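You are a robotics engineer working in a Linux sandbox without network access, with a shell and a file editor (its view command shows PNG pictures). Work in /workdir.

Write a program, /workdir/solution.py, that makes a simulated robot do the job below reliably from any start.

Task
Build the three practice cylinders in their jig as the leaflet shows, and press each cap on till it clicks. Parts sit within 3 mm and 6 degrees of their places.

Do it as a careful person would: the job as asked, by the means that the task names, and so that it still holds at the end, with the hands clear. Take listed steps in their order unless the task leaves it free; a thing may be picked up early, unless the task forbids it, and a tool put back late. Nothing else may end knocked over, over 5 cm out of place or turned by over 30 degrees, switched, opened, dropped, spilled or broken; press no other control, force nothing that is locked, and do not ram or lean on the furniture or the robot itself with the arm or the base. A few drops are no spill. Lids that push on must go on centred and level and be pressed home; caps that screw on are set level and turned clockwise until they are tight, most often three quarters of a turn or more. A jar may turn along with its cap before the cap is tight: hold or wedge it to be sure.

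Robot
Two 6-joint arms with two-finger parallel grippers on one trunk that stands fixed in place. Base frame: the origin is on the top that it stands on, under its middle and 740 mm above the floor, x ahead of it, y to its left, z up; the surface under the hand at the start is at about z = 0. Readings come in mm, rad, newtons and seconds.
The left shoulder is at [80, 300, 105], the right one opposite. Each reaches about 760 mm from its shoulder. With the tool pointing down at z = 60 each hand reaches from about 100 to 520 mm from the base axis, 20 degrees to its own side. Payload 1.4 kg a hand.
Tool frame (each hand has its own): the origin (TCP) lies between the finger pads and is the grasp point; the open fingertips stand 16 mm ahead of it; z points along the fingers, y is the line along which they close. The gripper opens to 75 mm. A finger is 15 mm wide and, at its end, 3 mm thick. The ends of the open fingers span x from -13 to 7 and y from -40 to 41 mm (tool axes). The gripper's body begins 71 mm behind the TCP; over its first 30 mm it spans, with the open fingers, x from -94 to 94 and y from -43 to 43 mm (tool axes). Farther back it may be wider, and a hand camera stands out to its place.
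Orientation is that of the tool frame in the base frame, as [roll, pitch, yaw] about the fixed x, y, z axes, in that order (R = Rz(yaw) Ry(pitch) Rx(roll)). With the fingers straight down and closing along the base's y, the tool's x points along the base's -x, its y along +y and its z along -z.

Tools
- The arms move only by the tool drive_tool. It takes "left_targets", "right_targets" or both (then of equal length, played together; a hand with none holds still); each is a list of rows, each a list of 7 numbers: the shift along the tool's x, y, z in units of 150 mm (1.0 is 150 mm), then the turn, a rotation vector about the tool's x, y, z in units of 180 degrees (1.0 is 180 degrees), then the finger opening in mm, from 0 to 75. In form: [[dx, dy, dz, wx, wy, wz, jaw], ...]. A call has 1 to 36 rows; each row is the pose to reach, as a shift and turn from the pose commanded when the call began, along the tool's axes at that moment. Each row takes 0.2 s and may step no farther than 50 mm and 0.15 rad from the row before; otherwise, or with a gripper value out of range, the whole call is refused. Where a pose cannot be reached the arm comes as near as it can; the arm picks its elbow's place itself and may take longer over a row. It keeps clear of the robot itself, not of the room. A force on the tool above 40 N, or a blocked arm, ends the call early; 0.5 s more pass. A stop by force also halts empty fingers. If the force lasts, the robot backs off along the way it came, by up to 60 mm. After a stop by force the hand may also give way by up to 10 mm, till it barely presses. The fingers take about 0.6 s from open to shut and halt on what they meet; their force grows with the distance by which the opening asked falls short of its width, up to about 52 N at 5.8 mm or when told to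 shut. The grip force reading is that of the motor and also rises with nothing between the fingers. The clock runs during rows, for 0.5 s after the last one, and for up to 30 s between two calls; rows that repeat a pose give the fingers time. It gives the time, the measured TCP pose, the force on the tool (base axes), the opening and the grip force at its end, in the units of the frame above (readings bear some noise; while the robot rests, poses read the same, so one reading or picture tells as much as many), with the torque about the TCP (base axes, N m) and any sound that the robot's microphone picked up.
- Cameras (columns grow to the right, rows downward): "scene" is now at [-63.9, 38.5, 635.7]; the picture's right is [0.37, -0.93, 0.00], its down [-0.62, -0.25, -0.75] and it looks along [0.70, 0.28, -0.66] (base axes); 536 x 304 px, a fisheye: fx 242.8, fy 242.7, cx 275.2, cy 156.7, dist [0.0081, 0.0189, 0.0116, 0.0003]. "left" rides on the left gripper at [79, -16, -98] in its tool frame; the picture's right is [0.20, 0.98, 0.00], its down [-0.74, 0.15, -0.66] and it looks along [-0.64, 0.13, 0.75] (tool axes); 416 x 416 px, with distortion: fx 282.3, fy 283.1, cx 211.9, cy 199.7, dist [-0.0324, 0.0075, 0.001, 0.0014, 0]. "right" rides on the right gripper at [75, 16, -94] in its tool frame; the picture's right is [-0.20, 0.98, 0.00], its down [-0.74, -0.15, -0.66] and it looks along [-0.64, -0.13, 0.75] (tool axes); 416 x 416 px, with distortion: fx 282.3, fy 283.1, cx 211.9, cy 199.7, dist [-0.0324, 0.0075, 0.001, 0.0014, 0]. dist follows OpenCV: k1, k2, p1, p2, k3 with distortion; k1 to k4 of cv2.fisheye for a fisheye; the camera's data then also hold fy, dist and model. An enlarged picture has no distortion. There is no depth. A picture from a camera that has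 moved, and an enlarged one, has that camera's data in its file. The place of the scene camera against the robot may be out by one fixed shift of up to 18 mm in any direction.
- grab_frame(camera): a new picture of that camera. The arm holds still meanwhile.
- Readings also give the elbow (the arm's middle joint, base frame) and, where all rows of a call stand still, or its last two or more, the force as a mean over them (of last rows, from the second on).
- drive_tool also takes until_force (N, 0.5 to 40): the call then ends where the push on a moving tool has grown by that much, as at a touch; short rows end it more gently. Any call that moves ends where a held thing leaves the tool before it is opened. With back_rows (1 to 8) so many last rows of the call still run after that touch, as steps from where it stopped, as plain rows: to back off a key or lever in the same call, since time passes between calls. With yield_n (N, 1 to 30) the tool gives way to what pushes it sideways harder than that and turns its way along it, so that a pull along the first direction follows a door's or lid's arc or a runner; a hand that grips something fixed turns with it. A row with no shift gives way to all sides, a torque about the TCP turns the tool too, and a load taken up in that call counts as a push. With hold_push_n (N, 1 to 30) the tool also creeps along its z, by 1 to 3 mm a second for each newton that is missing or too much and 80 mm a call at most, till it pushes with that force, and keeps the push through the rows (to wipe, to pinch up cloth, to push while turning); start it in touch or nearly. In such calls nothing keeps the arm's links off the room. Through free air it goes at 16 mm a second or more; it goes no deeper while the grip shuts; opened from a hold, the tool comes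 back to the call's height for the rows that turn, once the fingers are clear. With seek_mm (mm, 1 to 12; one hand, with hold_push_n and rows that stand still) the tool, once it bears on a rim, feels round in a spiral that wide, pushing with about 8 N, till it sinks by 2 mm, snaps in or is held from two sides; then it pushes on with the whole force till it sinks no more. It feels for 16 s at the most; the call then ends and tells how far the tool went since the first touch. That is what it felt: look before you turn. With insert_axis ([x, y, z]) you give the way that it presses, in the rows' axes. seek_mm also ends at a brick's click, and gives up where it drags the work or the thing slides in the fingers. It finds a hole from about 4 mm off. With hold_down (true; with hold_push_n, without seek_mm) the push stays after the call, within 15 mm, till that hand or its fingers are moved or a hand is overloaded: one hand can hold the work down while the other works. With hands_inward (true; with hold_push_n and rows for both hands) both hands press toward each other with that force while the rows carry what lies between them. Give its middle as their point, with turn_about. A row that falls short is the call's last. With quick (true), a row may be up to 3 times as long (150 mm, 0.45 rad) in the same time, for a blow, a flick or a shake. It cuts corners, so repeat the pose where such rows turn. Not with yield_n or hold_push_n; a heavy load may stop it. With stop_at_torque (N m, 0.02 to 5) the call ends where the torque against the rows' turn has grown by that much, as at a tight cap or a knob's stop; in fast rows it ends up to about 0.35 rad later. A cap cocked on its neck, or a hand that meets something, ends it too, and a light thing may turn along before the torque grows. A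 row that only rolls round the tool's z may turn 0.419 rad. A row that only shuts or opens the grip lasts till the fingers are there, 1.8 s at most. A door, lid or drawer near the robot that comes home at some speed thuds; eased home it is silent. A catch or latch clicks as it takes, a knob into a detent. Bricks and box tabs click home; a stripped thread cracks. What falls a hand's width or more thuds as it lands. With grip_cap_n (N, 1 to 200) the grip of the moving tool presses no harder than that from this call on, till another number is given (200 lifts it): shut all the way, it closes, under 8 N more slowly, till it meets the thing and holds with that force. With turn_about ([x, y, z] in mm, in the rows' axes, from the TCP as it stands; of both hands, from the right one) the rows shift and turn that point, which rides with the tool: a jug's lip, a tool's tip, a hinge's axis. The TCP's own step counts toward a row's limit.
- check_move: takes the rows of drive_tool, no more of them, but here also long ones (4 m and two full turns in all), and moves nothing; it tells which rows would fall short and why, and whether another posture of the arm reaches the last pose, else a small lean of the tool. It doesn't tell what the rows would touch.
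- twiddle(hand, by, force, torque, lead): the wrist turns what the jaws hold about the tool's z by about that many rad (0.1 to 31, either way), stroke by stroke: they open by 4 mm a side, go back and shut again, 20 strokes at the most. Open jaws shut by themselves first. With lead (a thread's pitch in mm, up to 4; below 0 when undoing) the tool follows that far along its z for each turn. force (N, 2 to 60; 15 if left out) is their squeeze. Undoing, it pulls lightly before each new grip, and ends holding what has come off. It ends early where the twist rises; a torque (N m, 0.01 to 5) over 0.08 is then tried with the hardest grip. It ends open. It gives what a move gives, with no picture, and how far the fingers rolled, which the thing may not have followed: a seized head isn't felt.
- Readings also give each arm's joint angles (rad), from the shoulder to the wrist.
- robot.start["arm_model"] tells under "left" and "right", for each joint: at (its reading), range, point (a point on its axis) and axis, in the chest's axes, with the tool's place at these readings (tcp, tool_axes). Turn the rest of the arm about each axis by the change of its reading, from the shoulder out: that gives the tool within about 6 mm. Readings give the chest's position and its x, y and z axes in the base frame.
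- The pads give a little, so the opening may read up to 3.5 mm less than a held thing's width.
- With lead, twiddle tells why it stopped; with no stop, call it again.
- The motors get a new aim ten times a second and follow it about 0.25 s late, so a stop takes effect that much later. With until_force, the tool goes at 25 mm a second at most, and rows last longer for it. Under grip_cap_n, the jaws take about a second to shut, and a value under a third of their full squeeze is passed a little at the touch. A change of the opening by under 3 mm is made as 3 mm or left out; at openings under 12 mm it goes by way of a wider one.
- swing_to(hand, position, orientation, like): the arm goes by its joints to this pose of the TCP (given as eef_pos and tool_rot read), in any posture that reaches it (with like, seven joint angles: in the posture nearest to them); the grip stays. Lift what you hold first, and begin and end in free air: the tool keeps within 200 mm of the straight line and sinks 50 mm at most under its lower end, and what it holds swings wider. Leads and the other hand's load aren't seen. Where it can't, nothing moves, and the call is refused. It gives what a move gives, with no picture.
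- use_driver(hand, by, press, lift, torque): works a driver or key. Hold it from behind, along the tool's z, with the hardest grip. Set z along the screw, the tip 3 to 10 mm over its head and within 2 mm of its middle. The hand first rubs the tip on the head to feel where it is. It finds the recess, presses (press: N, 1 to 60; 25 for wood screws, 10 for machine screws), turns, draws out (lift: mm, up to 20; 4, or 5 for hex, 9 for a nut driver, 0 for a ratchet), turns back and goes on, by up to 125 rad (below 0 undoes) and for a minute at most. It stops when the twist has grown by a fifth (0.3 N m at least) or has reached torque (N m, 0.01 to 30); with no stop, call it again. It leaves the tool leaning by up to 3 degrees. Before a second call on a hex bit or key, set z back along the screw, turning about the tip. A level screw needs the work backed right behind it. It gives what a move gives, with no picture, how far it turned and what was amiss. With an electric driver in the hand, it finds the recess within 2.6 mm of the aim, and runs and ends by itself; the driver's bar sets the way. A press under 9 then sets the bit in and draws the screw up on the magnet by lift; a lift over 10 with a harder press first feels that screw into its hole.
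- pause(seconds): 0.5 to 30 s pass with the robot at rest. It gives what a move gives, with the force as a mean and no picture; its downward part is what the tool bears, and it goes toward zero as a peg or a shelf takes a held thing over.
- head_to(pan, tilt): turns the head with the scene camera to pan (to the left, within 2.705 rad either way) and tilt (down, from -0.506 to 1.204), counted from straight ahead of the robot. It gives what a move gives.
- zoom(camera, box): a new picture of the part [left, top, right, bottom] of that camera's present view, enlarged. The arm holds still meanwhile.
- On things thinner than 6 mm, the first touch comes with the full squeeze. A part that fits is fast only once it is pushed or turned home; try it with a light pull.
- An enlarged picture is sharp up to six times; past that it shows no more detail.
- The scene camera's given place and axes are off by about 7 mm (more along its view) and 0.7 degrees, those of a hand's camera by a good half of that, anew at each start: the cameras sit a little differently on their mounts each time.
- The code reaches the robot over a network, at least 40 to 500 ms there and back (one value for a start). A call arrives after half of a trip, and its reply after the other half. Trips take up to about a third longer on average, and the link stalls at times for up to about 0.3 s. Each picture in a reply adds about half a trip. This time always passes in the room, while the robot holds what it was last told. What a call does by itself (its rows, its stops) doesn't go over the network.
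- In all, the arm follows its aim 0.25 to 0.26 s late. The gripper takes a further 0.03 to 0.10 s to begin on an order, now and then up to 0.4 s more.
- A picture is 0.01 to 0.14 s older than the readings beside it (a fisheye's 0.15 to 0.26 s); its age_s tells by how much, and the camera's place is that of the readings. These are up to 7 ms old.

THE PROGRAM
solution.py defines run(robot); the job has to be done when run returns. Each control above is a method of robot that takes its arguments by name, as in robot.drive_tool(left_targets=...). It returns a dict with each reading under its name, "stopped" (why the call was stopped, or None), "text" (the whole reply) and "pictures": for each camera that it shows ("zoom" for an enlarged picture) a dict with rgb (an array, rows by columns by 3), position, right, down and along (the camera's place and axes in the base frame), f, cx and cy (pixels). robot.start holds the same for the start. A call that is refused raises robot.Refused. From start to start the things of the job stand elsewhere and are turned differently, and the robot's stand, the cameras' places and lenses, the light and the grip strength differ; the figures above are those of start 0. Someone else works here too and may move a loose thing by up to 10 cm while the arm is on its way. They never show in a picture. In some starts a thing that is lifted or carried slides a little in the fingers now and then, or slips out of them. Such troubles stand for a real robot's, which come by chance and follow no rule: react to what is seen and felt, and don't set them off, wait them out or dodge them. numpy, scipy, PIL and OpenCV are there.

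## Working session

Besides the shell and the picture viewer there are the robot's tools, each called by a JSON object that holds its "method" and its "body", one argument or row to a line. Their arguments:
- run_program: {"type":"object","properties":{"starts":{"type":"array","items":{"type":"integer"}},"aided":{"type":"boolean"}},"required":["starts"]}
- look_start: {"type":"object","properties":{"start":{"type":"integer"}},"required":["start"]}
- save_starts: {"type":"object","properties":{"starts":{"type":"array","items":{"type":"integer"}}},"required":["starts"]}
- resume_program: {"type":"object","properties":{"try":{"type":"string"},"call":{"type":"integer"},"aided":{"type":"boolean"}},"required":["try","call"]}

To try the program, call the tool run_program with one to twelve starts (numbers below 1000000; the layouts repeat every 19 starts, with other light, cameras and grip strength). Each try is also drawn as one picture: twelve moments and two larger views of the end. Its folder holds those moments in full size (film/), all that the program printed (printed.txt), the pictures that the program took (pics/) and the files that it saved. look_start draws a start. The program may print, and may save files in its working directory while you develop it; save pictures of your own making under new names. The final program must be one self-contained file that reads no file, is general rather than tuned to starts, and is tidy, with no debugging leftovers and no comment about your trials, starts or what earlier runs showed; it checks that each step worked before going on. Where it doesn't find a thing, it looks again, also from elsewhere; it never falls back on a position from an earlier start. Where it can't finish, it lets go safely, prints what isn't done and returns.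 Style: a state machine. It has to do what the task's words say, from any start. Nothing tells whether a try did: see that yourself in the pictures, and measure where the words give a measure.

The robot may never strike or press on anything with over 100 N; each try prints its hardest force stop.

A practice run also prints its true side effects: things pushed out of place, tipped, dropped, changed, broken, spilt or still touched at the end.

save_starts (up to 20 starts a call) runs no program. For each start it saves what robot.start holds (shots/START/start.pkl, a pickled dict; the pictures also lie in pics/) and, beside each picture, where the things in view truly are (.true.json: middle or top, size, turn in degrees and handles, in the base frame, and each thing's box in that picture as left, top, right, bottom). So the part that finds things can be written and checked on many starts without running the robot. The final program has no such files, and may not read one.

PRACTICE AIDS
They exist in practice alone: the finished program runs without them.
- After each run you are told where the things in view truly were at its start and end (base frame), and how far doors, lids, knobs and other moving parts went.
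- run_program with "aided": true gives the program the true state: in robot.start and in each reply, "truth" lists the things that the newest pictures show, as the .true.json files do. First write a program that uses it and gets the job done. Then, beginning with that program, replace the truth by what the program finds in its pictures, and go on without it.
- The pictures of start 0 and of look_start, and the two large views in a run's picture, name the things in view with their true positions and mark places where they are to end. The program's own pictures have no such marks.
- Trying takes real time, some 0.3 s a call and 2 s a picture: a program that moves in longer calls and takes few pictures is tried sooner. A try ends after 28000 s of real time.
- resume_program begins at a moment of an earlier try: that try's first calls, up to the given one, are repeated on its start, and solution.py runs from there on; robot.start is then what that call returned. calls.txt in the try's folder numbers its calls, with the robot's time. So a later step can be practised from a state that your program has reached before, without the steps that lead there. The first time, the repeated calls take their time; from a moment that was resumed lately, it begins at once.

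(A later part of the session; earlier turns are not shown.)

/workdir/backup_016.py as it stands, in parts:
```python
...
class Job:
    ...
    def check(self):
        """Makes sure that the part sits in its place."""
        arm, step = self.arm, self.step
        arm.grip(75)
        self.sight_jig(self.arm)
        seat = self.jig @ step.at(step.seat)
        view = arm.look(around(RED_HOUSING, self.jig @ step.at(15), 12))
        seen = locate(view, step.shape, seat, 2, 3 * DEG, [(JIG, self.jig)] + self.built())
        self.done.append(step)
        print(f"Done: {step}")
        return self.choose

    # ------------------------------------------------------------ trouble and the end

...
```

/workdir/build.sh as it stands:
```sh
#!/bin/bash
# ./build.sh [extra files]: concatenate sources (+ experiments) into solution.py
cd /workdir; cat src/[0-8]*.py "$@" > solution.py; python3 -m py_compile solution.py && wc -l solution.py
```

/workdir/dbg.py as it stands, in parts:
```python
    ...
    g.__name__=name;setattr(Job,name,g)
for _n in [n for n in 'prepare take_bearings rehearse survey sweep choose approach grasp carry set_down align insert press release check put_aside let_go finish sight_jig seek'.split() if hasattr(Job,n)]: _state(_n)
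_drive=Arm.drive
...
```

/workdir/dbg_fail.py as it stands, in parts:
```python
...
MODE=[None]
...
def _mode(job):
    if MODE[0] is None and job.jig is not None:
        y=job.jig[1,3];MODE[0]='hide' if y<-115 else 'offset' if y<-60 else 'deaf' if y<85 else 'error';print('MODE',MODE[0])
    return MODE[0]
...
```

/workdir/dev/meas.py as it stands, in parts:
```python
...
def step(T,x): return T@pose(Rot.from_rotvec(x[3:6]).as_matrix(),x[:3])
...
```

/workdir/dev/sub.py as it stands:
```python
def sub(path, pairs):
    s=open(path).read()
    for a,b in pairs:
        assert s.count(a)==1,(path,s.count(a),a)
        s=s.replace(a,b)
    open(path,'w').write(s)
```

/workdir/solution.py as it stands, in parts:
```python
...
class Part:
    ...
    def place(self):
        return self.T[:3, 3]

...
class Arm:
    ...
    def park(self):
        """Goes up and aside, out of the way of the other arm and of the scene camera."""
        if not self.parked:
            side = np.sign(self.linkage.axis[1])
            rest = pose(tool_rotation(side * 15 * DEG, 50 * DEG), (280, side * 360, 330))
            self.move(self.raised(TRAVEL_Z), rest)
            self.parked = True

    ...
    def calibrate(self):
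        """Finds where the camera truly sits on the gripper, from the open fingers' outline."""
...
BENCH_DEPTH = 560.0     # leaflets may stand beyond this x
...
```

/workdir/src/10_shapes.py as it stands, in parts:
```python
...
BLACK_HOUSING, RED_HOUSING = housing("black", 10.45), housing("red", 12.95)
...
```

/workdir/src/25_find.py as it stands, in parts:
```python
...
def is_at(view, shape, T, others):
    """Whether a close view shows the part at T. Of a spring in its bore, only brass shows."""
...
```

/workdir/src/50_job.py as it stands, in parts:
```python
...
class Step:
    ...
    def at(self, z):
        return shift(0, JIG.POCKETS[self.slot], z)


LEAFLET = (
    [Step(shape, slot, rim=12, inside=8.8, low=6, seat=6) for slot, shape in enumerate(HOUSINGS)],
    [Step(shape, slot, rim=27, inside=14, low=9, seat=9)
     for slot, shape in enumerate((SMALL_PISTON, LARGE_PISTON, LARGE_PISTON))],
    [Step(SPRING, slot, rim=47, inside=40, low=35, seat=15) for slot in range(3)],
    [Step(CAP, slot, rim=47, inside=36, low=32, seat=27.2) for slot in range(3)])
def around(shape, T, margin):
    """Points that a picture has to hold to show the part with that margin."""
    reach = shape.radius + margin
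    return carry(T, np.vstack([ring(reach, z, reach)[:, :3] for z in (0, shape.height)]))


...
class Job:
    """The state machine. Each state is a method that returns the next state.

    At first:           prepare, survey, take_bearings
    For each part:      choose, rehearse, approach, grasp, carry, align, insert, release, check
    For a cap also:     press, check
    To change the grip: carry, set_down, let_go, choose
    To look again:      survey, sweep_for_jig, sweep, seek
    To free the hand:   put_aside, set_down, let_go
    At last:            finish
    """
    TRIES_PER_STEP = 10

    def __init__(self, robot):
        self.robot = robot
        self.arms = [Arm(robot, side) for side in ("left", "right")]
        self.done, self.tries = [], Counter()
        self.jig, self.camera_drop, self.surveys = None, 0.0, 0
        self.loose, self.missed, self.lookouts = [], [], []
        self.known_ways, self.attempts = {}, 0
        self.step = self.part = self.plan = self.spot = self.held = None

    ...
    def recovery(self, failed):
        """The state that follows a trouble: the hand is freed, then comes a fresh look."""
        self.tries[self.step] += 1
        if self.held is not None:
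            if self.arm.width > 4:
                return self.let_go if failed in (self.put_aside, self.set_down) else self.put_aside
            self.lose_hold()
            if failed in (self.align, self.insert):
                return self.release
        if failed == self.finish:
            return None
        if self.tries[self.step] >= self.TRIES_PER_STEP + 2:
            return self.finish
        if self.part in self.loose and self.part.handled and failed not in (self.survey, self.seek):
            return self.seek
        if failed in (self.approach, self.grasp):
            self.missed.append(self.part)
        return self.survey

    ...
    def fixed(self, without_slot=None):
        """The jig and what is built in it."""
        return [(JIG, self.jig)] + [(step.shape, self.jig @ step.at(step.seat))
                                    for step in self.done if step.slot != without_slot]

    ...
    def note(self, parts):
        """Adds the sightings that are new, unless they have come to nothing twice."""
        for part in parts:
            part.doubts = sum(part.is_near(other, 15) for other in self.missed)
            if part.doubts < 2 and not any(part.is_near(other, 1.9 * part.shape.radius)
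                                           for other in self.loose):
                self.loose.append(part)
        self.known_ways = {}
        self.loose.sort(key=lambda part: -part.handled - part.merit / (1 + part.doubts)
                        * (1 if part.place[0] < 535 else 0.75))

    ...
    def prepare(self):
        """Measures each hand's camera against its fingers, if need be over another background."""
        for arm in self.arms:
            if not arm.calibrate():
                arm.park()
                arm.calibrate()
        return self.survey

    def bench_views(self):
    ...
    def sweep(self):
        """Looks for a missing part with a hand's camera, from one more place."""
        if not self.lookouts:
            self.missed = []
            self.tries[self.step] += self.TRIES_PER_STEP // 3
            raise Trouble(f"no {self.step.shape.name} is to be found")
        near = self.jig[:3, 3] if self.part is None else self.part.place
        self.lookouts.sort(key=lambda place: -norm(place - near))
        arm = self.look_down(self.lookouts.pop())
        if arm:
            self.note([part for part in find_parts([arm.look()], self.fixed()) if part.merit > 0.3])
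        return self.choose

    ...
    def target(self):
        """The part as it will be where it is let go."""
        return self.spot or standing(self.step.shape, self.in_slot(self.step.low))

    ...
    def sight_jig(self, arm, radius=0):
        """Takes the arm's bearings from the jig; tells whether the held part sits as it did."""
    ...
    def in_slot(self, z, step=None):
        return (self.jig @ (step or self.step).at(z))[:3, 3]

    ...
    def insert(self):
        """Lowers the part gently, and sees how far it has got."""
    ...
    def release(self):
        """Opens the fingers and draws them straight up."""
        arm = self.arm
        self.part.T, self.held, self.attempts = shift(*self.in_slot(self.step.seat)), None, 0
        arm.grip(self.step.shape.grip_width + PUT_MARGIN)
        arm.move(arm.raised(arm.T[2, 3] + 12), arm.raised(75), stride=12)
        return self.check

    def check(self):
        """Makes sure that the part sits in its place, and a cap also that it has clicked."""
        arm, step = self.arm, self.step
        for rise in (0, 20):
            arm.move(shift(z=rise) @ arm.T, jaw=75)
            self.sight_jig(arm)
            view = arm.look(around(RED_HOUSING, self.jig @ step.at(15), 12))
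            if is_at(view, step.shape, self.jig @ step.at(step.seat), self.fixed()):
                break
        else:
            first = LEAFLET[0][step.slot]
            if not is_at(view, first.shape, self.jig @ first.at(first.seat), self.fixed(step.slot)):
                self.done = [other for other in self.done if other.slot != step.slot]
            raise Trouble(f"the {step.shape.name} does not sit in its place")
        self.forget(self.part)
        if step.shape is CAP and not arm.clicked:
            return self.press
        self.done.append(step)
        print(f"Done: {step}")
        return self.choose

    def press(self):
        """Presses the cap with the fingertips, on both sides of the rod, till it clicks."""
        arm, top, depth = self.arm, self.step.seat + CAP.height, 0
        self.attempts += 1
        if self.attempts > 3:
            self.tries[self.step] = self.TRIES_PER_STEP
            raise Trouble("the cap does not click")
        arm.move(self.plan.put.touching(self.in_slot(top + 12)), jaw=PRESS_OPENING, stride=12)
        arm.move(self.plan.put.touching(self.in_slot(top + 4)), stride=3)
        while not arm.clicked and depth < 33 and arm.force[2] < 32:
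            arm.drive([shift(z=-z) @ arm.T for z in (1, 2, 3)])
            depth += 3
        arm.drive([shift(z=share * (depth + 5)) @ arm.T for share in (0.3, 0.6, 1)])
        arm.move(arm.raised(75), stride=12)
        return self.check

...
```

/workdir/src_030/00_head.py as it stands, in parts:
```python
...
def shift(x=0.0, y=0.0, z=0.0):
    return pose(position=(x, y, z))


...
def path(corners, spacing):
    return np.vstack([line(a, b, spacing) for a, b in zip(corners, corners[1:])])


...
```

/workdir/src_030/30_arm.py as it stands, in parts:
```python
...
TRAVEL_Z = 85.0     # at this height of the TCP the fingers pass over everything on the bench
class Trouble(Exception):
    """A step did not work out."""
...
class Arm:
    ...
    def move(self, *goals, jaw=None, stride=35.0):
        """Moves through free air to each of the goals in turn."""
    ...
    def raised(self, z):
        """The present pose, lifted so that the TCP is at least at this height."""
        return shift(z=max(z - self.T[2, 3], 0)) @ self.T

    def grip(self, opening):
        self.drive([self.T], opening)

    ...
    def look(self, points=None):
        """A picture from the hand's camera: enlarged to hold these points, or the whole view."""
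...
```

{"method": "run_program", "body": {
  "starts": [6,13,15,9],
  "aided": true
}}

```text
start 6: the program ran to its end; ended at 667 s after 348 calls; force stops 0; side effects: none; picture: runs/032_start6/film.png
truly, at the start (base frame, mm): cylinder housing middle [427.0, -67.0, 13.0], turned 3.0 degrees; small piston middle [403.0, 64.0, 19.0], turned -16.0 degrees; piston spring middle [485.0, -332.0, 6.0], turned -29.0 degrees; cylinder housing middle [379.0, -296.0, 13.0], turned -58.0 degrees; large piston middle [163.0, -56.0, 19.0], turned -179.0 degrees; cylinder housing middle [382.0, 206.0, 13.0], turned -115.0 degrees; large piston middle [481.0, 65.0, 19.0], turned -52.0 degrees; cylinder cap middle [223.0, -146.0, 7.0], turned 156.0 degrees; cylinder cap middle [224.0, -249.0, 7.0], turned 167.0 degrees; cylinder cap middle [201.0, -460.0, 7.0], turned 155.0 degrees; seal plate middle [280.0, -534.0, 12.0], turned -90.0 degrees; cylinder leaflet middle [671.0, -148.0, 133.0], turned -90.0 degrees; solenoid valve middle [370.0, -594.0, 26.0], turned -90.0 degrees; seal plate middle [280.0, -590.0, 12.0], turned -90.0 degrees; solenoid valve middle [370.0, -652.0, 26.0], turned -90.0 degrees; seal plate middle [280.0, -646.0, 12.0], turned -90.0 degrees
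truly, at the end (base frame, mm): cylinder housing middle [332.0, -70.0, 19.0], turned -27.0 degrees; small piston middle [403.0, 64.0, 19.0], turned -16.0 degrees; cylinder housing middle [333.0, -141.0, 19.0], turned -57.0 degrees; cylinder housing middle [333.0, -211.0, 19.0], turned 138.0 degrees; cylinder cap middle [223.0, -146.0, 7.0], turned 156.0 degrees; cylinder cap middle [224.0, -249.0, 7.0], turned 167.0 degrees; cylinder cap middle [201.0, -460.0, 7.0], turned 155.0 degrees; seal plate middle [280.0, -534.0, 12.0], turned -90.0 degrees; blanking block middle [370.0, -536.0, 14.0], turned -90.0 degrees; seal plate middle [280.0, -590.0, 12.0], turned -90.0 degrees; solenoid valve middle [370.0, -594.0, 26.0], turned -90.0 degrees; seal plate middle [280.0, -646.0, 12.0], turned -90.0 degrees; valve coil middle [450.0, -600.0, 14.0], turned -90.0 degrees; solenoid valve middle [370.0, -652.0, 26.0], turned -90.0 degrees
MODE hide
Done: red housing of the red cylinder
Done: black housing of the black cylinder
Done: silver housing of the silver cylinder
Done: large piston of the silver cylinder
Done: large piston of the red cylinder
Trouble in 'sweep': no small piston is to be found
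Trouble in 'sweep': no small piston is to be found
Trouble in 'sweep': no small piston is to be found
Not done: small piston of the black cylinder
Not done: spring of the black cylinder
Not done: spring of the red cylinder
Not done: spring of the silver cylinder
Not done: cap of the black cylinder
Not done: cap of the red cylinder
Not done: cap of the silver cylinder
cpu 144

start 13: the program ran to its end; ended at 813 s after 704 calls; force stops 0; side effects: none; picture: runs/032_start13/film.png
truly, at the start (base frame, mm): cylinder housing middle [442.0, 139.0, 13.0], turned -23.0 degrees; small piston middle [259.0, -26.0, 19.0], turned -16.0 degrees; cylinder housing middle [343.0, 196.0, 13.0], turned -66.0 degrees; large piston middle [405.0, -114.0, 19.0], turned 150.0 degrees; cylinder housing middle [454.0, -265.0, 13.0], turned -179.0 degrees; large piston middle [263.0, -203.0, 19.0], turned 102.0 degrees; piston spring middle [478.0, -319.0, 6.0], turned -146.0 degrees; cylinder cap middle [166.0, -24.0, 7.0], turned 12.0 degrees; cylinder cap middle [178.0, -354.0, 7.0], turned 104.0 degrees; cylinder cap middle [336.0, -338.0, 7.0], turned -79.0 degrees; blanking block middle [370.0, -486.0, 14.0], turned -90.0 degrees; valve coil middle [450.0, -550.0, 14.0], turned -90.0 degrees; seal plate middle [280.0, -596.0, 12.0], turned -90.0 degrees; cylinder leaflet middle [647.0, 15.0, 133.0], turned -90.0 degrees; solenoid valve middle [370.0, -660.0, 26.0], turned -90.0 degrees; seal plate middle [280.0, -652.0, 12.0], turned -90.0 degrees
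truly, at the end (base frame, mm): cylinder housing middle [333.0, -20.0, 19.0], turned -10.0 degrees; small piston middle [333.0, -20.0, 28.0], turned 44.0 degrees; cylinder housing middle [334.0, -90.0, 19.0], turned -63.0 degrees; large piston middle [223.0, 49.0, 19.0], turned -154.0 degrees; cylinder housing middle [333.0, -160.0, 19.0], turned -177.0 degrees; cylinder cap middle [333.0, -20.0, 34.0], turned 88.0 degrees; cylinder cap middle [178.0, -354.0, 7.0], turned 104.0 degrees; cylinder cap middle [333.0, -160.0, 34.0], turned -78.0 degrees; seal plate middle [280.0, -484.0, 12.0], turned -90.0 degrees; blanking block middle [370.0, -486.0, 14.0], turned -90.0 degrees; seal plate middle [280.0, -540.0, 12.0], turned -90.0 degrees; solenoid valve middle [370.0, -544.0, 26.0], turned -90.0 degrees; seal plate middle [280.0, -596.0, 12.0], turned -90.0 degrees; solenoid valve middle [370.0, -602.0, 26.0], turned -90.0 degrees; valve coil middle [450.0, -550.0, 14.0], turned -90.0 degrees; seal plate middle [280.0, -652.0, 12.0], turned -90.0 degrees
MODE offset
Done: black housing of the black cylinder
Trouble in 'grasp': the silver housing does not show plainly
Done: red housing of the red cylinder
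Done: silver housing of the silver cylinder
Trouble in 'insert': the large piston does not go in
Done: large piston of the silver cylinder
Done: small piston of the black cylinder
Trouble in 'insert': the large piston does not go in
Trouble in 'insert': the large piston does not go in
Trouble in 'insert': the large piston does not go in
Trouble in 'insert': the large piston does not go in
Done: spring of the silver cylinder
Done: spring of the black cylinder
Done: cap of the silver cylinder
Done: cap of the black cylinder
Not done: large piston of the red cylinder
Not done: spring of the red cylinder
Not done: cap of the red cylinder
cpu 143

start 15: the program ran to its end; ended at 592 s after 430 calls; force stops 0; side effects: none; picture: runs/032_start15/film.png
truly, at the start (base frame, mm): cylinder housing middle [379.0, 230.0, 13.0], turned 176.0 degrees; small piston middle [322.0, 260.0, 19.0], turned 133.0 degrees; piston spring middle [581.0, -144.0, 6.0], turned 105.0 degrees; cylinder housing middle [448.0, 202.0, 13.0], turned -13.0 degrees; large piston middle [437.0, 322.0, 19.0], turned -126.0 degrees; cylinder housing middle [158.0, -51.0, 13.0], turned 97.0 degrees; large piston middle [491.0, 315.0, 19.0], turned -131.0 degrees; piston spring middle [364.0, -282.0, 6.0], turned -121.0 degrees; cylinder cap middle [351.0, -183.0, 7.0], turned 56.0 degrees; cylinder cap middle [439.0, 25.0, 7.0], turned 31.0 degrees; cylinder cap middle [424.0, -128.0, 7.0], turned -52.0 degrees; blanking block middle [370.0, -336.0, 14.0], turned -90.0 degrees; solenoid valve middle [370.0, -394.0, 26.0], turned -90.0 degrees; valve coil middle [450.0, -400.0, 14.0], turned -90.0 degrees; seal plate middle [280.0, -334.0, 12.0], turned -90.0 degrees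; seal plate middle [280.0, -390.0, 12.0], turned -90.0 degrees
truly, at the end (base frame, mm): cylinder housing middle [333.0, 130.0, 19.0], turned -170.0 degrees; cylinder housing middle [333.0, 60.0, 19.0], turned 1.0 degrees; large piston middle [333.0, 60.0, 28.0], turned -125.0 degrees; cylinder housing middle [333.0, -10.0, 19.0], turned 173.0 degrees; large piston middle [333.0, -10.0, 28.0], turned -116.0 degrees; cylinder cap middle [333.0, 60.0, 34.0], turned 41.0 degrees; cylinder cap middle [333.0, 130.0, 34.0], turned 74.0 degrees; cylinder cap middle [333.0, -10.0, 34.0], turned -82.0 degrees; seal plate middle [280.0, -334.0, 12.0], turned -90.0 degrees; seal plate middle [280.0, -390.0, 12.0], turned -90.0 degrees; blanking block middle [370.0, -336.0, 14.0], turned -90.0 degrees; solenoid valve middle [370.0, -394.0, 26.0], turned -90.0 degrees; seal plate middle [280.0, -446.0, 12.0], turned -90.0 degrees; solenoid valve middle [370.0, -452.0, 26.0], turned -90.0 degrees; seal plate middle [280.0, -502.0, 12.0], turned -90.0 degrees; valve coil middle [450.0, -400.0, 14.0], turned -90.0 degrees
MODE deaf
Done: black housing of the black cylinder
Done: red housing of the red cylinder
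Done: silver housing of the silver cylinder
Done: large piston of the red cylinder
Done: small piston of the black cylinder
Done: large piston of the silver cylinder
Done: spring of the silver cylinder
Done: spring of the red cylinder
Done: spring of the black cylinder
Done: cap of the red cylinder
Done: cap of the silver cylinder
Trouble in 'press': the cap does not click
Not done: cap of the black cylinder
cpu 128

start 9: the program ran to its end; ended at 2116 s after 1448 calls; force stops 0; side effects: none; picture: runs/032_start9/film.png
truly, at the start (base frame, mm): cylinder housing middle [381.0, 190.0, 13.0], turned -94.0 degrees; small piston middle [383.0, 19.0, 19.0], turned -123.0 degrees; cylinder housing middle [277.0, 263.0, 13.0], turned -58.0 degrees; large piston middle [431.0, 280.0, 19.0], turned -75.0 degrees; cylinder housing middle [389.0, 124.0, 13.0], turned -40.0 degrees; large piston middle [445.0, 409.0, 19.0], turned 3.0 degrees; cylinder cap middle [183.0, -138.0, 7.0], turned -41.0 degrees; cylinder cap middle [179.0, 24.0, 7.0], turned 91.0 degrees; cylinder cap middle [359.0, -66.0, 7.0], turned 67.0 degrees; valve coil middle [400.0, -350.0, 14.0], turned -90.0 degrees; blanking block middle [320.0, -286.0, 14.0], turned -90.0 degrees; solenoid valve middle [320.0, -344.0, 26.0], turned -90.0 degrees; valve coil middle [400.0, -410.0, 14.0], turned -90.0 degrees; solenoid valve middle [320.0, -402.0, 26.0], turned -90.0 degrees; seal plate middle [230.0, -284.0, 12.0], turned -90.0 degrees; valve coil middle [400.0, -470.0, 14.0], turned -90.0 degrees
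truly, at the end (base frame, mm): cylinder housing middle [283.0, 180.0, 19.0], turned -106.0 degrees; small piston middle [283.0, 179.0, 28.0], turned -74.0 degrees; cylinder housing middle [283.0, 110.0, 19.0], turned 18.0 degrees; large piston middle [282.0, 110.0, 28.0], turned -76.0 degrees; piston spring middle [281.0, 179.0, 21.0], turned 50.0 degrees; cylinder housing middle [283.0, 39.0, 19.0], turned -12.0 degrees; large piston middle [283.0, 39.0, 28.0], turned -11.0 degrees; cylinder cap middle [257.0, -89.0, 7.0], turned 11.0 degrees; cylinder cap middle [283.0, 109.0, 36.0], turned 152.0 degrees; cylinder cap middle [359.0, -66.0, 7.0], turned 67.0 degrees; solenoid valve middle [320.0, -344.0, 26.0], turned -90.0 degrees; solenoid valve middle [320.0, -402.0, 26.0], turned -90.0 degrees; seal plate middle [230.0, -396.0, 12.0], turned -90.0 degrees; seal plate middle [230.0, -340.0, 12.0], turned -90.0 degrees; solenoid valve middle [320.0, -460.0, 26.0], turned -90.0 degrees; seal plate middle [230.0, -452.0, 12.0], turned -90.0 degrees
MODE error
Trouble in 'align': forced
Trouble in 'check': forced
Done: silver housing of the silver cylinder
Done: red housing of the red cylinder
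Done: black housing of the black cylinder
Trouble in 'carry': forced
Trouble in 'release': forced
Done: large piston of the red cylinder
Done: small piston of the black cylinder
Trouble in 'choose': no way to take the large piston
Trouble in 'seek': the large piston is lost
Trouble in 'sweep': no large piston is to be found
Trouble in 'sweep': no large piston is to be found
Trouble in 'insert': forced
Trouble in 'check': forced
Trouble in 'seek': the spring is lost
Done: spring of the black cylinder
Done: spring of the red cylinder
Trouble in 'grasp': forced
Trouble in 'press': forced
Trouble in 'insert': the cap does not go in
Trouble in 'insert': the cap does not go in
Trouble in 'insert': the cap does not go in
Trouble in 'insert': the cap does not go in
Trouble in 'insert': the cap does not go in
Trouble in 'insert': the cap does not go in
Trouble in 'insert': the cap does not go in
Trouble in 'insert': the cap does not go in
Trouble in 'insert': the cap does not go in
Trouble in 'insert': the cap does not go in
Not done: large piston of the silver cylinder
Not done: spring of the silver cylinder
Not done: cap of the black cylinder
Not done: cap of the red cylinder
Not done: cap of the silver cylinder
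cpu 606
```

```bash
cd /workdir && python3 - <<'EOF'
import sys;sys.path.insert(0,'dev')
from sub import sub
sub('src/50_job.py',[('''            self.tries[self.step] += self.TRIES_PER_STEP // 3
''','''            self.tries[self.step] = min(self.tries[self.step] + 4, self.TRIES_PER_STEP - 1)
'''),
('''    To look again:      survey, sweep_for_jig, sweep, seek
''','''    To look again:      survey, sweep_for_jig, sweep, seek, recheck
'''),
('''        self.known_ways, self.attempts = {}, 0
''','''        self.known_ways, self.attempts, self.rechecks = {}, 0, 0
'''),
('''        if self.part in self.loose and self.part.handled and failed not in (self.survey, self.seek):
''','''        if (failed in (self.release, self.check, self.press) and self.rechecks < 2
                and self.tries[self.step] < self.TRIES_PER_STEP):
            return self.recheck
        if self.part in self.loose and self.part.handled and failed not in (self.survey, self.seek):
'''),
('''        self.part.T, self.held, self.attempts = shift(*self.in_slot(self.step.seat)), None, 0
''','''        self.part.T, self.held = shift(*self.in_slot(self.step.seat)), None
        self.attempts = self.rechecks = 0
'''),
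('''        for rise in (0, 20):
            arm.move(shift(z=rise) @ arm.T, jaw=75)
            self.sight_jig(arm)
            view = arm.look(around(RED_HOUSING, self.jig @ step.at(15), 12))
            if is_at(view, step.shape, self.jig @ step.at(step.seat), self.fixed()):
                break
        else:
            first = LEAFLET[0][step.slot]
            if not is_at(view, first.shape, self.jig @ first.at(first.seat), self.fixed(step.slot)):
                self.done = [other for other in self.done if other.slot != step.slot]
            raise Trouble(f"the {step.shape.name} does not sit in its place")
''','''        arm.grip(75)
        self.sight_jig(arm, radius=25 * bool(self.rechecks))
        view = arm.look(around(RED_HOUSING, self.jig @ step.at(15), 12))
        if not is_at(view, step.shape, self.jig @ step.at(step.seat), self.fixed()):
            first = LEAFLET[0][step.slot]
            if self.rechecks == 2 and not is_at(view, first.shape, self.jig @ first.at(first.seat),
                                                self.fixed(step.slot)):
                self.done = [other for other in self.done if other.slot != step.slot]
            raise Trouble(f"the {step.shape.name} does not show in its place")
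'''),
('''    def press(self):
''','''    def recheck(self):
        """Comes at the slot anew, from higher up and then from another side."""
        arm, puts = self.arm, self.plan.puts
        T = puts[self.rechecks % len(puts)].at(self.target())
        self.rechecks += 1
        arm.move(arm.raised(TRAVEL_Z), shift(z=TRAVEL_Z + 5 - T[2, 3]) @ T)
        return self.check

    def press(self):
'''),
])
EOF
sed -i "s/sight_jig seek'.split/sight_jig seek recheck sweep_for_jig'.split/" dbg.py
grep -h -A12 "] CHECK" runs/030*/notes.txt | grep -c "mv check/move"; grep -h "] CHECK" runs/030*/notes.txt | wc -l;  grep -h "is_at" runs/030*/notes.txt | awk '{for(i=1;i<=NF;i++) if($i=="sup") k=i; print $(k+1), $5,$6}' | sort -n | head -5
```

```text
180
180
0.85 cap sup
0.86 cap sup
0.86 cap sup
0.88 cap sup
0.88 cap sup
```

```bash
cd /workdir && python3 - <<'EOF'
s=open('dbg_fail.py').read()
s=s.replace("'offset' if y<-60 else 'deaf' if y<85","'error' if y<-60 else 'blind' if y<85")
s+='''
_is_at=is_at
def is_at(view,shape,T,others):
    j=JOB[0]
    if MODE[0]=='blind' and j.rechecks<j.step.slot: return False
    return _is_at(view,shape,T,others)
'''
open('dbg_fail.py','w').write(s)
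EOF
./build.sh && python3 dev/lint.py; ./build.sh dbg.py dbg_fail.py
```

```text
1820 solution.py
unused arg edges fine
unused arg edges eye
unused arg edges fine
[]
1928 solution.py
```

{"method": "run_program", "body": {
  "starts": [6,13,15,9],
  "aided": true
}}

```text
start 6: the program ran to its end; ended at 645 s after 428 calls; force stops 0; side effects: none; picture: runs/033_start6/film.png
truly, at the start (base frame, mm): cylinder housing middle [427.0, -67.0, 13.0], turned 3.0 degrees; small piston middle [403.0, 64.0, 19.0], turned -16.0 degrees; piston spring middle [485.0, -332.0, 6.0], turned -29.0 degrees; cylinder housing middle [379.0, -296.0, 13.0], turned -58.0 degrees; large piston middle [163.0, -56.0, 19.0], turned -179.0 degrees; cylinder housing middle [382.0, 206.0, 13.0], turned -115.0 degrees; large piston middle [481.0, 65.0, 19.0], turned -52.0 degrees; cylinder cap middle [223.0, -146.0, 7.0], turned 156.0 degrees; cylinder cap middle [224.0, -249.0, 7.0], turned 167.0 degrees; cylinder cap middle [201.0, -460.0, 7.0], turned 155.0 degrees; seal plate middle [280.0, -534.0, 12.0], turned -90.0 degrees; cylinder leaflet middle [671.0, -148.0, 133.0], turned -90.0 degrees; solenoid valve middle [370.0, -594.0, 26.0], turned -90.0 degrees; seal plate middle [280.0, -590.0, 12.0], turned -90.0 degrees; solenoid valve middle [370.0, -652.0, 26.0], turned -90.0 degrees; seal plate middle [280.0, -646.0, 12.0], turned -90.0 degrees
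truly, at the end (base frame, mm): cylinder housing middle [332.0, -70.0, 19.0], turned -27.0 degrees; small piston middle [403.0, 64.0, 19.0], turned -16.0 degrees; cylinder housing middle [333.0, -140.0, 19.0], turned -57.0 degrees; cylinder housing middle [333.0, -210.0, 19.0], turned 138.0 degrees; large piston middle [333.0, -140.0, 28.0], turned -65.0 degrees; cylinder cap middle [333.0, -210.0, 34.0], turned 111.0 degrees; cylinder cap middle [224.0, -249.0, 7.0], turned 167.0 degrees; cylinder cap middle [333.0, -140.0, 34.0], turned -160.0 degrees; seal plate middle [280.0, -534.0, 12.0], turned -90.0 degrees; blanking block middle [370.0, -536.0, 14.0], turned -90.0 degrees; seal plate middle [280.0, -590.0, 12.0], turned -90.0 degrees; solenoid valve middle [370.0, -594.0, 26.0], turned -90.0 degrees; seal plate middle [280.0, -646.0, 12.0], turned -90.0 degrees; valve coil middle [450.0, -600.0, 14.0], turned -90.0 degrees; solenoid valve middle [370.0, -652.0, 26.0], turned -90.0 degrees
MODE hide
Done: red housing of the red cylinder
Done: black housing of the black cylinder
Done: silver housing of the silver cylinder
Done: large piston of the silver cylinder
Done: large piston of the red cylinder
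Trouble in 'sweep': no small piston is to be found
Trouble in 'sweep': no small piston is to be found
Trouble in 'grasp': the spring does not show plainly
Done: spring of the red cylinder
Done: spring of the silver cylinder
Done: cap of the silver cylinder
Done: cap of the red cylinder
Not done: small piston of the black cylinder
Not done: spring of the black cylinder
Not done: cap of the black cylinder
cpu 112

start 13: the program ran to its end; ended at 643 s after 492 calls; force stops 0; side effects: none; picture: runs/033_start13/film.png
truly, at the start (base frame, mm): cylinder housing middle [442.0, 139.0, 13.0], turned -23.0 degrees; small piston middle [259.0, -26.0, 19.0], turned -16.0 degrees; cylinder housing middle [343.0, 196.0, 13.0], turned -66.0 degrees; large piston middle [405.0, -114.0, 19.0], turned 150.0 degrees; cylinder housing middle [454.0, -265.0, 13.0], turned -179.0 degrees; large piston middle [263.0, -203.0, 19.0], turned 102.0 degrees; piston spring middle [478.0, -319.0, 6.0], turned -146.0 degrees; cylinder cap middle [166.0, -24.0, 7.0], turned 12.0 degrees; cylinder cap middle [178.0, -354.0, 7.0], turned 104.0 degrees; cylinder cap middle [336.0, -338.0, 7.0], turned -79.0 degrees; blanking block middle [370.0, -486.0, 14.0], turned -90.0 degrees; valve coil middle [450.0, -550.0, 14.0], turned -90.0 degrees; seal plate middle [280.0, -596.0, 12.0], turned -90.0 degrees; cylinder leaflet middle [647.0, 15.0, 133.0], turned -90.0 degrees; solenoid valve middle [370.0, -660.0, 26.0], turned -90.0 degrees; seal plate middle [280.0, -652.0, 12.0], turned -90.0 degrees
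truly, at the end (base frame, mm): cylinder housing middle [332.0, -20.0, 19.0], turned -17.0 degrees; cylinder housing middle [333.0, -90.0, 19.0], turned -65.0 degrees; cylinder housing middle [333.0, -160.0, 19.0], turned -179.0 degrees; large piston middle [332.0, -91.0, 28.0], turned 73.0 degrees; cylinder cap middle [332.0, -20.0, 34.0], turned 88.0 degrees; cylinder cap middle [333.0, -90.0, 34.0], turned 178.0 degrees; cylinder cap middle [333.0, -160.0, 34.0], turned -108.0 degrees; seal plate middle [280.0, -484.0, 12.0], turned -90.0 degrees; blanking block middle [370.0, -486.0, 14.0], turned -90.0 degrees; seal plate middle [280.0, -540.0, 12.0], turned -90.0 degrees; solenoid valve middle [370.0, -544.0, 26.0], turned -90.0 degrees; seal plate middle [280.0, -596.0, 12.0], turned -90.0 degrees; solenoid valve middle [370.0, -602.0, 26.0], turned -90.0 degrees; valve coil middle [450.0, -550.0, 14.0], turned -90.0 degrees; seal plate middle [280.0, -652.0, 12.0], turned -90.0 degrees; valve coil middle [450.0, -610.0, 14.0], turned -90.0 degrees
MODE error
Trouble in 'align': forced
Trouble in 'grasp': the black housing does not show plainly
Trouble in 'check': forced
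Done: black housing of the black cylinder
Done: silver housing of the silver cylinder
Done: red housing of the red cylinder
Trouble in 'carry': forced
Trouble in 'release': forced
Done: large piston of the red cylinder
Done: small piston of the black cylinder
Done: large piston of the silver cylinder
Trouble in 'insert': forced
Trouble in 'check': forced
Done: spring of the silver cylinder
Done: spring of the red cylinder
Done: spring of the black cylinder
Trouble in 'grasp': forced
Trouble in 'press': forced
Done: cap of the black cylinder
Done: cap of the silver cylinder
Done: cap of the red cylinder
cpu 124

start 15: the program ran to its end; ended at 571 s after 459 calls; force stops 0; side effects: none; picture: runs/033_start15/film.png
truly, at the start (base frame, mm): cylinder housing middle [379.0, 230.0, 13.0], turned 176.0 degrees; small piston middle [322.0, 260.0, 19.0], turned 133.0 degrees; piston spring middle [581.0, -144.0, 6.0], turned 105.0 degrees; cylinder housing middle [448.0, 202.0, 13.0], turned -13.0 degrees; large piston middle [437.0, 322.0, 19.0], turned -126.0 degrees; cylinder housing middle [158.0, -51.0, 13.0], turned 97.0 degrees; large piston middle [491.0, 315.0, 19.0], turned -131.0 degrees; piston spring middle [364.0, -282.0, 6.0], turned -121.0 degrees; cylinder cap middle [351.0, -183.0, 7.0], turned 56.0 degrees; cylinder cap middle [439.0, 25.0, 7.0], turned 31.0 degrees; cylinder cap middle [424.0, -128.0, 7.0], turned -52.0 degrees; blanking block middle [370.0, -336.0, 14.0], turned -90.0 degrees; solenoid valve middle [370.0, -394.0, 26.0], turned -90.0 degrees; valve coil middle [450.0, -400.0, 14.0], turned -90.0 degrees; seal plate middle [280.0, -334.0, 12.0], turned -90.0 degrees; seal plate middle [280.0, -390.0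, 12.0], turned -90.0 degrees
truly, at the end (base frame, mm): cylinder housing middle [333.0, 130.0, 19.0], turned -168.0 degrees; small piston middle [333.0, 130.0, 28.0], turned 148.0 degrees; cylinder housing middle [333.0, 60.0, 19.0], turned 3.0 degrees; large piston middle [333.0, 60.0, 28.0], turned -125.0 degrees; cylinder housing middle [333.0, -10.0, 19.0], turned 171.0 degrees; large piston middle [332.0, -10.0, 28.0], turned -116.0 degrees; cylinder cap middle [333.0, -10.0, 34.0], turned 43.0 degrees; cylinder cap middle [333.0, 130.0, 34.0], turned 74.0 degrees; cylinder cap middle [333.0, 60.0, 34.0], turned -76.0 degrees; seal plate middle [280.0, -334.0, 12.0], turned -90.0 degrees; seal plate middle [280.0, -390.0, 12.0], turned -90.0 degrees; blanking block middle [370.0, -336.0, 14.0], turned -90.0 degrees; solenoid valve middle [370.0, -394.0, 26.0], turned -90.0 degrees; seal plate middle [280.0, -446.0, 12.0], turned -90.0 degrees; solenoid valve middle [370.0, -452.0, 26.0], turned -90.0 degrees; seal plate middle [280.0, -502.0, 12.0], turned -90.0 degrees
MODE blind
Done: black housing of the black cylinder
Trouble in 'check': the red housing does not show in its place
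Done: red housing of the red cylinder
Trouble in 'check': the silver housing does not show in its place
Trouble in 'check': the silver housing does not show in its place
Done: silver housing of the silver cylinder
Trouble in 'check': the large piston does not show in its place
Done: large piston of the red cylinder
Done: small piston of the black cylinder
Trouble in 'check': the large piston does not show in its place
Trouble in 'check': the large piston does not show in its place
Done: large piston of the silver cylinder
Trouble in 'check': the spring does not show in its place
Trouble in 'check': the spring does not show in its place
Done: spring of the silver cylinder
Trouble in 'check': the spring does not show in its place
Done: spring of the red cylinder
Done: spring of the black cylinder
Trouble in 'check': the cap does not show in its place
Trouble in 'check': the cap does not show in its place
Done: cap of the silver cylinder
Trouble in 'check': the cap does not show in its place
Done: cap of the red cylinder
Done: cap of the black cylinder
cpu 85

start 9: the program ran to its end; ended at 697 s after 486 calls; force stops 0; side effects: none; picture: runs/033_start9/film.png
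truly, at the start (base frame, mm): cylinder housing middle [381.0, 190.0, 13.0], turned -94.0 degrees; small piston middle [383.0, 19.0, 19.0], turned -123.0 degrees; cylinder housing middle [277.0, 263.0, 13.0], turned -58.0 degrees; large piston middle [431.0, 280.0, 19.0], turned -75.0 degrees; cylinder housing middle [389.0, 124.0, 13.0], turned -40.0 degrees; large piston middle [445.0, 409.0, 19.0], turned 3.0 degrees; cylinder cap middle [183.0, -138.0, 7.0], turned -41.0 degrees; cylinder cap middle [179.0, 24.0, 7.0], turned 91.0 degrees; cylinder cap middle [359.0, -66.0, 7.0], turned 67.0 degrees; valve coil middle [400.0, -350.0, 14.0], turned -90.0 degrees; blanking block middle [320.0, -286.0, 14.0], turned -90.0 degrees; solenoid valve middle [320.0, -344.0, 26.0], turned -90.0 degrees; valve coil middle [400.0, -410.0, 14.0], turned -90.0 degrees; solenoid valve middle [320.0, -402.0, 26.0], turned -90.0 degrees; seal plate middle [230.0, -284.0, 12.0], turned -90.0 degrees; valve coil middle [400.0, -470.0, 14.0], turned -90.0 degrees
truly, at the end (base frame, mm): cylinder housing middle [283.0, 180.0, 19.0], turned -44.0 degrees; small piston middle [283.0, 179.0, 28.0], turned -77.0 degrees; cylinder housing middle [283.0, 110.0, 19.0], turned 3.0 degrees; large piston middle [283.0, 40.0, 28.0], turned -75.0 degrees; cylinder housing middle [283.0, 40.0, 19.0], turned -11.0 degrees; large piston middle [283.0, 110.0, 28.0], turned -10.0 degrees; cylinder cap middle [283.0, 180.0, 34.0], turned 35.0 degrees; cylinder cap middle [283.0, 110.0, 34.0], turned 91.0 degrees; cylinder cap middle [283.0, 40.0, 34.0], turned 21.0 degrees; solenoid valve middle [320.0, -344.0, 26.0], turned -90.0 degrees; solenoid valve middle [320.0, -402.0, 26.0], turned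 -90.0 degrees; seal plate middle [230.0, -396.0, 12.0], turned -90.0 degrees; seal plate middle [230.0, -340.0, 12.0], turned -90.0 degrees; seal plate middle [230.0, -452.0, 12.0], turned -90.0 degrees; solenoid valve middle [320.0, -460.0, 26.0], turned -90.0 degrees; blanking block middle [320.0, -286.0, 14.0], turned -90.0 degrees
MODE error
Trouble in 'align': forced
Trouble in 'check': forced
Done: black housing of the black cylinder
Done: silver housing of the silver cylinder
Done: red housing of the red cylinder
Trouble in 'carry': forced
Trouble in 'release': forced
Done: large piston of the red cylinder
Done: large piston of the silver cylinder
Done: small piston of the black cylinder
Trouble in 'insert': forced
Trouble in 'check': forced
Done: spring of the black cylinder
Trouble in 'grasp': the spring does not show plainly
Done: spring of the silver cylinder
Done: spring of the red cylinder
Trouble in 'grasp': forced
Trouble in 'press': forced
Done: cap of the red cylinder
Done: cap of the silver cylinder
Done: cap of the black cylinder
cpu 188
```

```bash
cd /workdir && python3 - <<'EOF'
import sys;sys.path.insert(0,'dev')
from sub import sub
sub('src/50_job.py',[('''                arm.park()
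                arm.calibrate()
''','''                arm.park()
                if not arm.calibrate():
                    print(f"The {arm.side} fingers do not show: the camera's given place is kept")
'''),
('''        """Adds the sightings that are new, unless they have come to nothing twice."""
''','''        """Adds the sightings that are new, unless they have come to nothing twice. Far ones
        count for less, as they may be drawings on a leaflet."""
'''),
('''(1 if part.place[0] < 535 else 0.75))''','''(1 if part.place[0] < BENCH_DEPTH - 25 else 0.75))'''),
])
EOF
./build.sh && python3 dev/lint.py; rm -rf src_034; cp -r src src_034; cp solution.py clean_034.py; grep -n "#" solution.py | cut -c1-130
```

```text
1822 solution.py
unused arg edges fine
unused arg edges eye
unused arg edges fine
[]
25:# ---------------------------------------------------------------- geometry
100:# ---------------------------------------------------------------- what the things look like
109:    rings: tuple        # plain edges: (radius, z)
110:    fine_rings: tuple   # edges that only show from close by
111:    walls: tuple        # outer walls: (radius, z0, z1)
112:    solids: tuple       # tubes that fill it: (inner radius, outer radius, z0, z1)
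114:    grip_z: float       # the fingertips' height over its foot in a grasp
298:# ---------------------------------------------------------------- fitting outlines to pictures
525:# ---------------------------------------------------------------- finding things on the bench
527:BENCH = np.array([(60.0, -520.0), (650.0, 480.0)])  # corners of the area that the arms can work in
528:MIDLINE = np.array([(330.0, y, 0.0) for y in (0, 120, -120, 240, -240)])    # places across it
790:# ---------------------------------------------------------------- the arms
792:TRAVEL_Z = 85.0     # at this height of the TCP the fingers pass over everything on the bench
1005:# ---------------------------------------------------------------- choosing how to hold a part
1007:CLEAR_Z = 62.0          # nothing that belongs to the job stands higher than this
1008:BENCH_DEPTH = 560.0     # leaflets may stand beyond this x
1009:PICK_MARGIN, PUT_MARGIN = 18.0, 8.0     # how much wider than a part the fingers open
1010:PRESS_OPENING = 22.0    # the fingertips then bear on a cap and clear the rod
1011:RELAY_COST = 7.0        # a way that costs more is weighed against one by a spot on the table
1012:RIGHTING_SLANT = 21 * DEG   # let go at no more than this, a part settles upright
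1178:# ---------------------------------------------------------------- the job
1185:    rim: float      # where it meets what it goes into or over
1186:    inside: float   # below this it is surely in
1187:    low: float      # how far down the fingers take it
1188:    seat: float     # where it ends
1271:    # ------------------------------------------------------------ what is known
1338:    # ------------------------------------------------------------ looking round
1456:    # ------------------------------------------------------------ planning
1519:    # ------------------------------------------------------------ fetching a part
1689:    # ------------------------------------------------------------ putting it in
```

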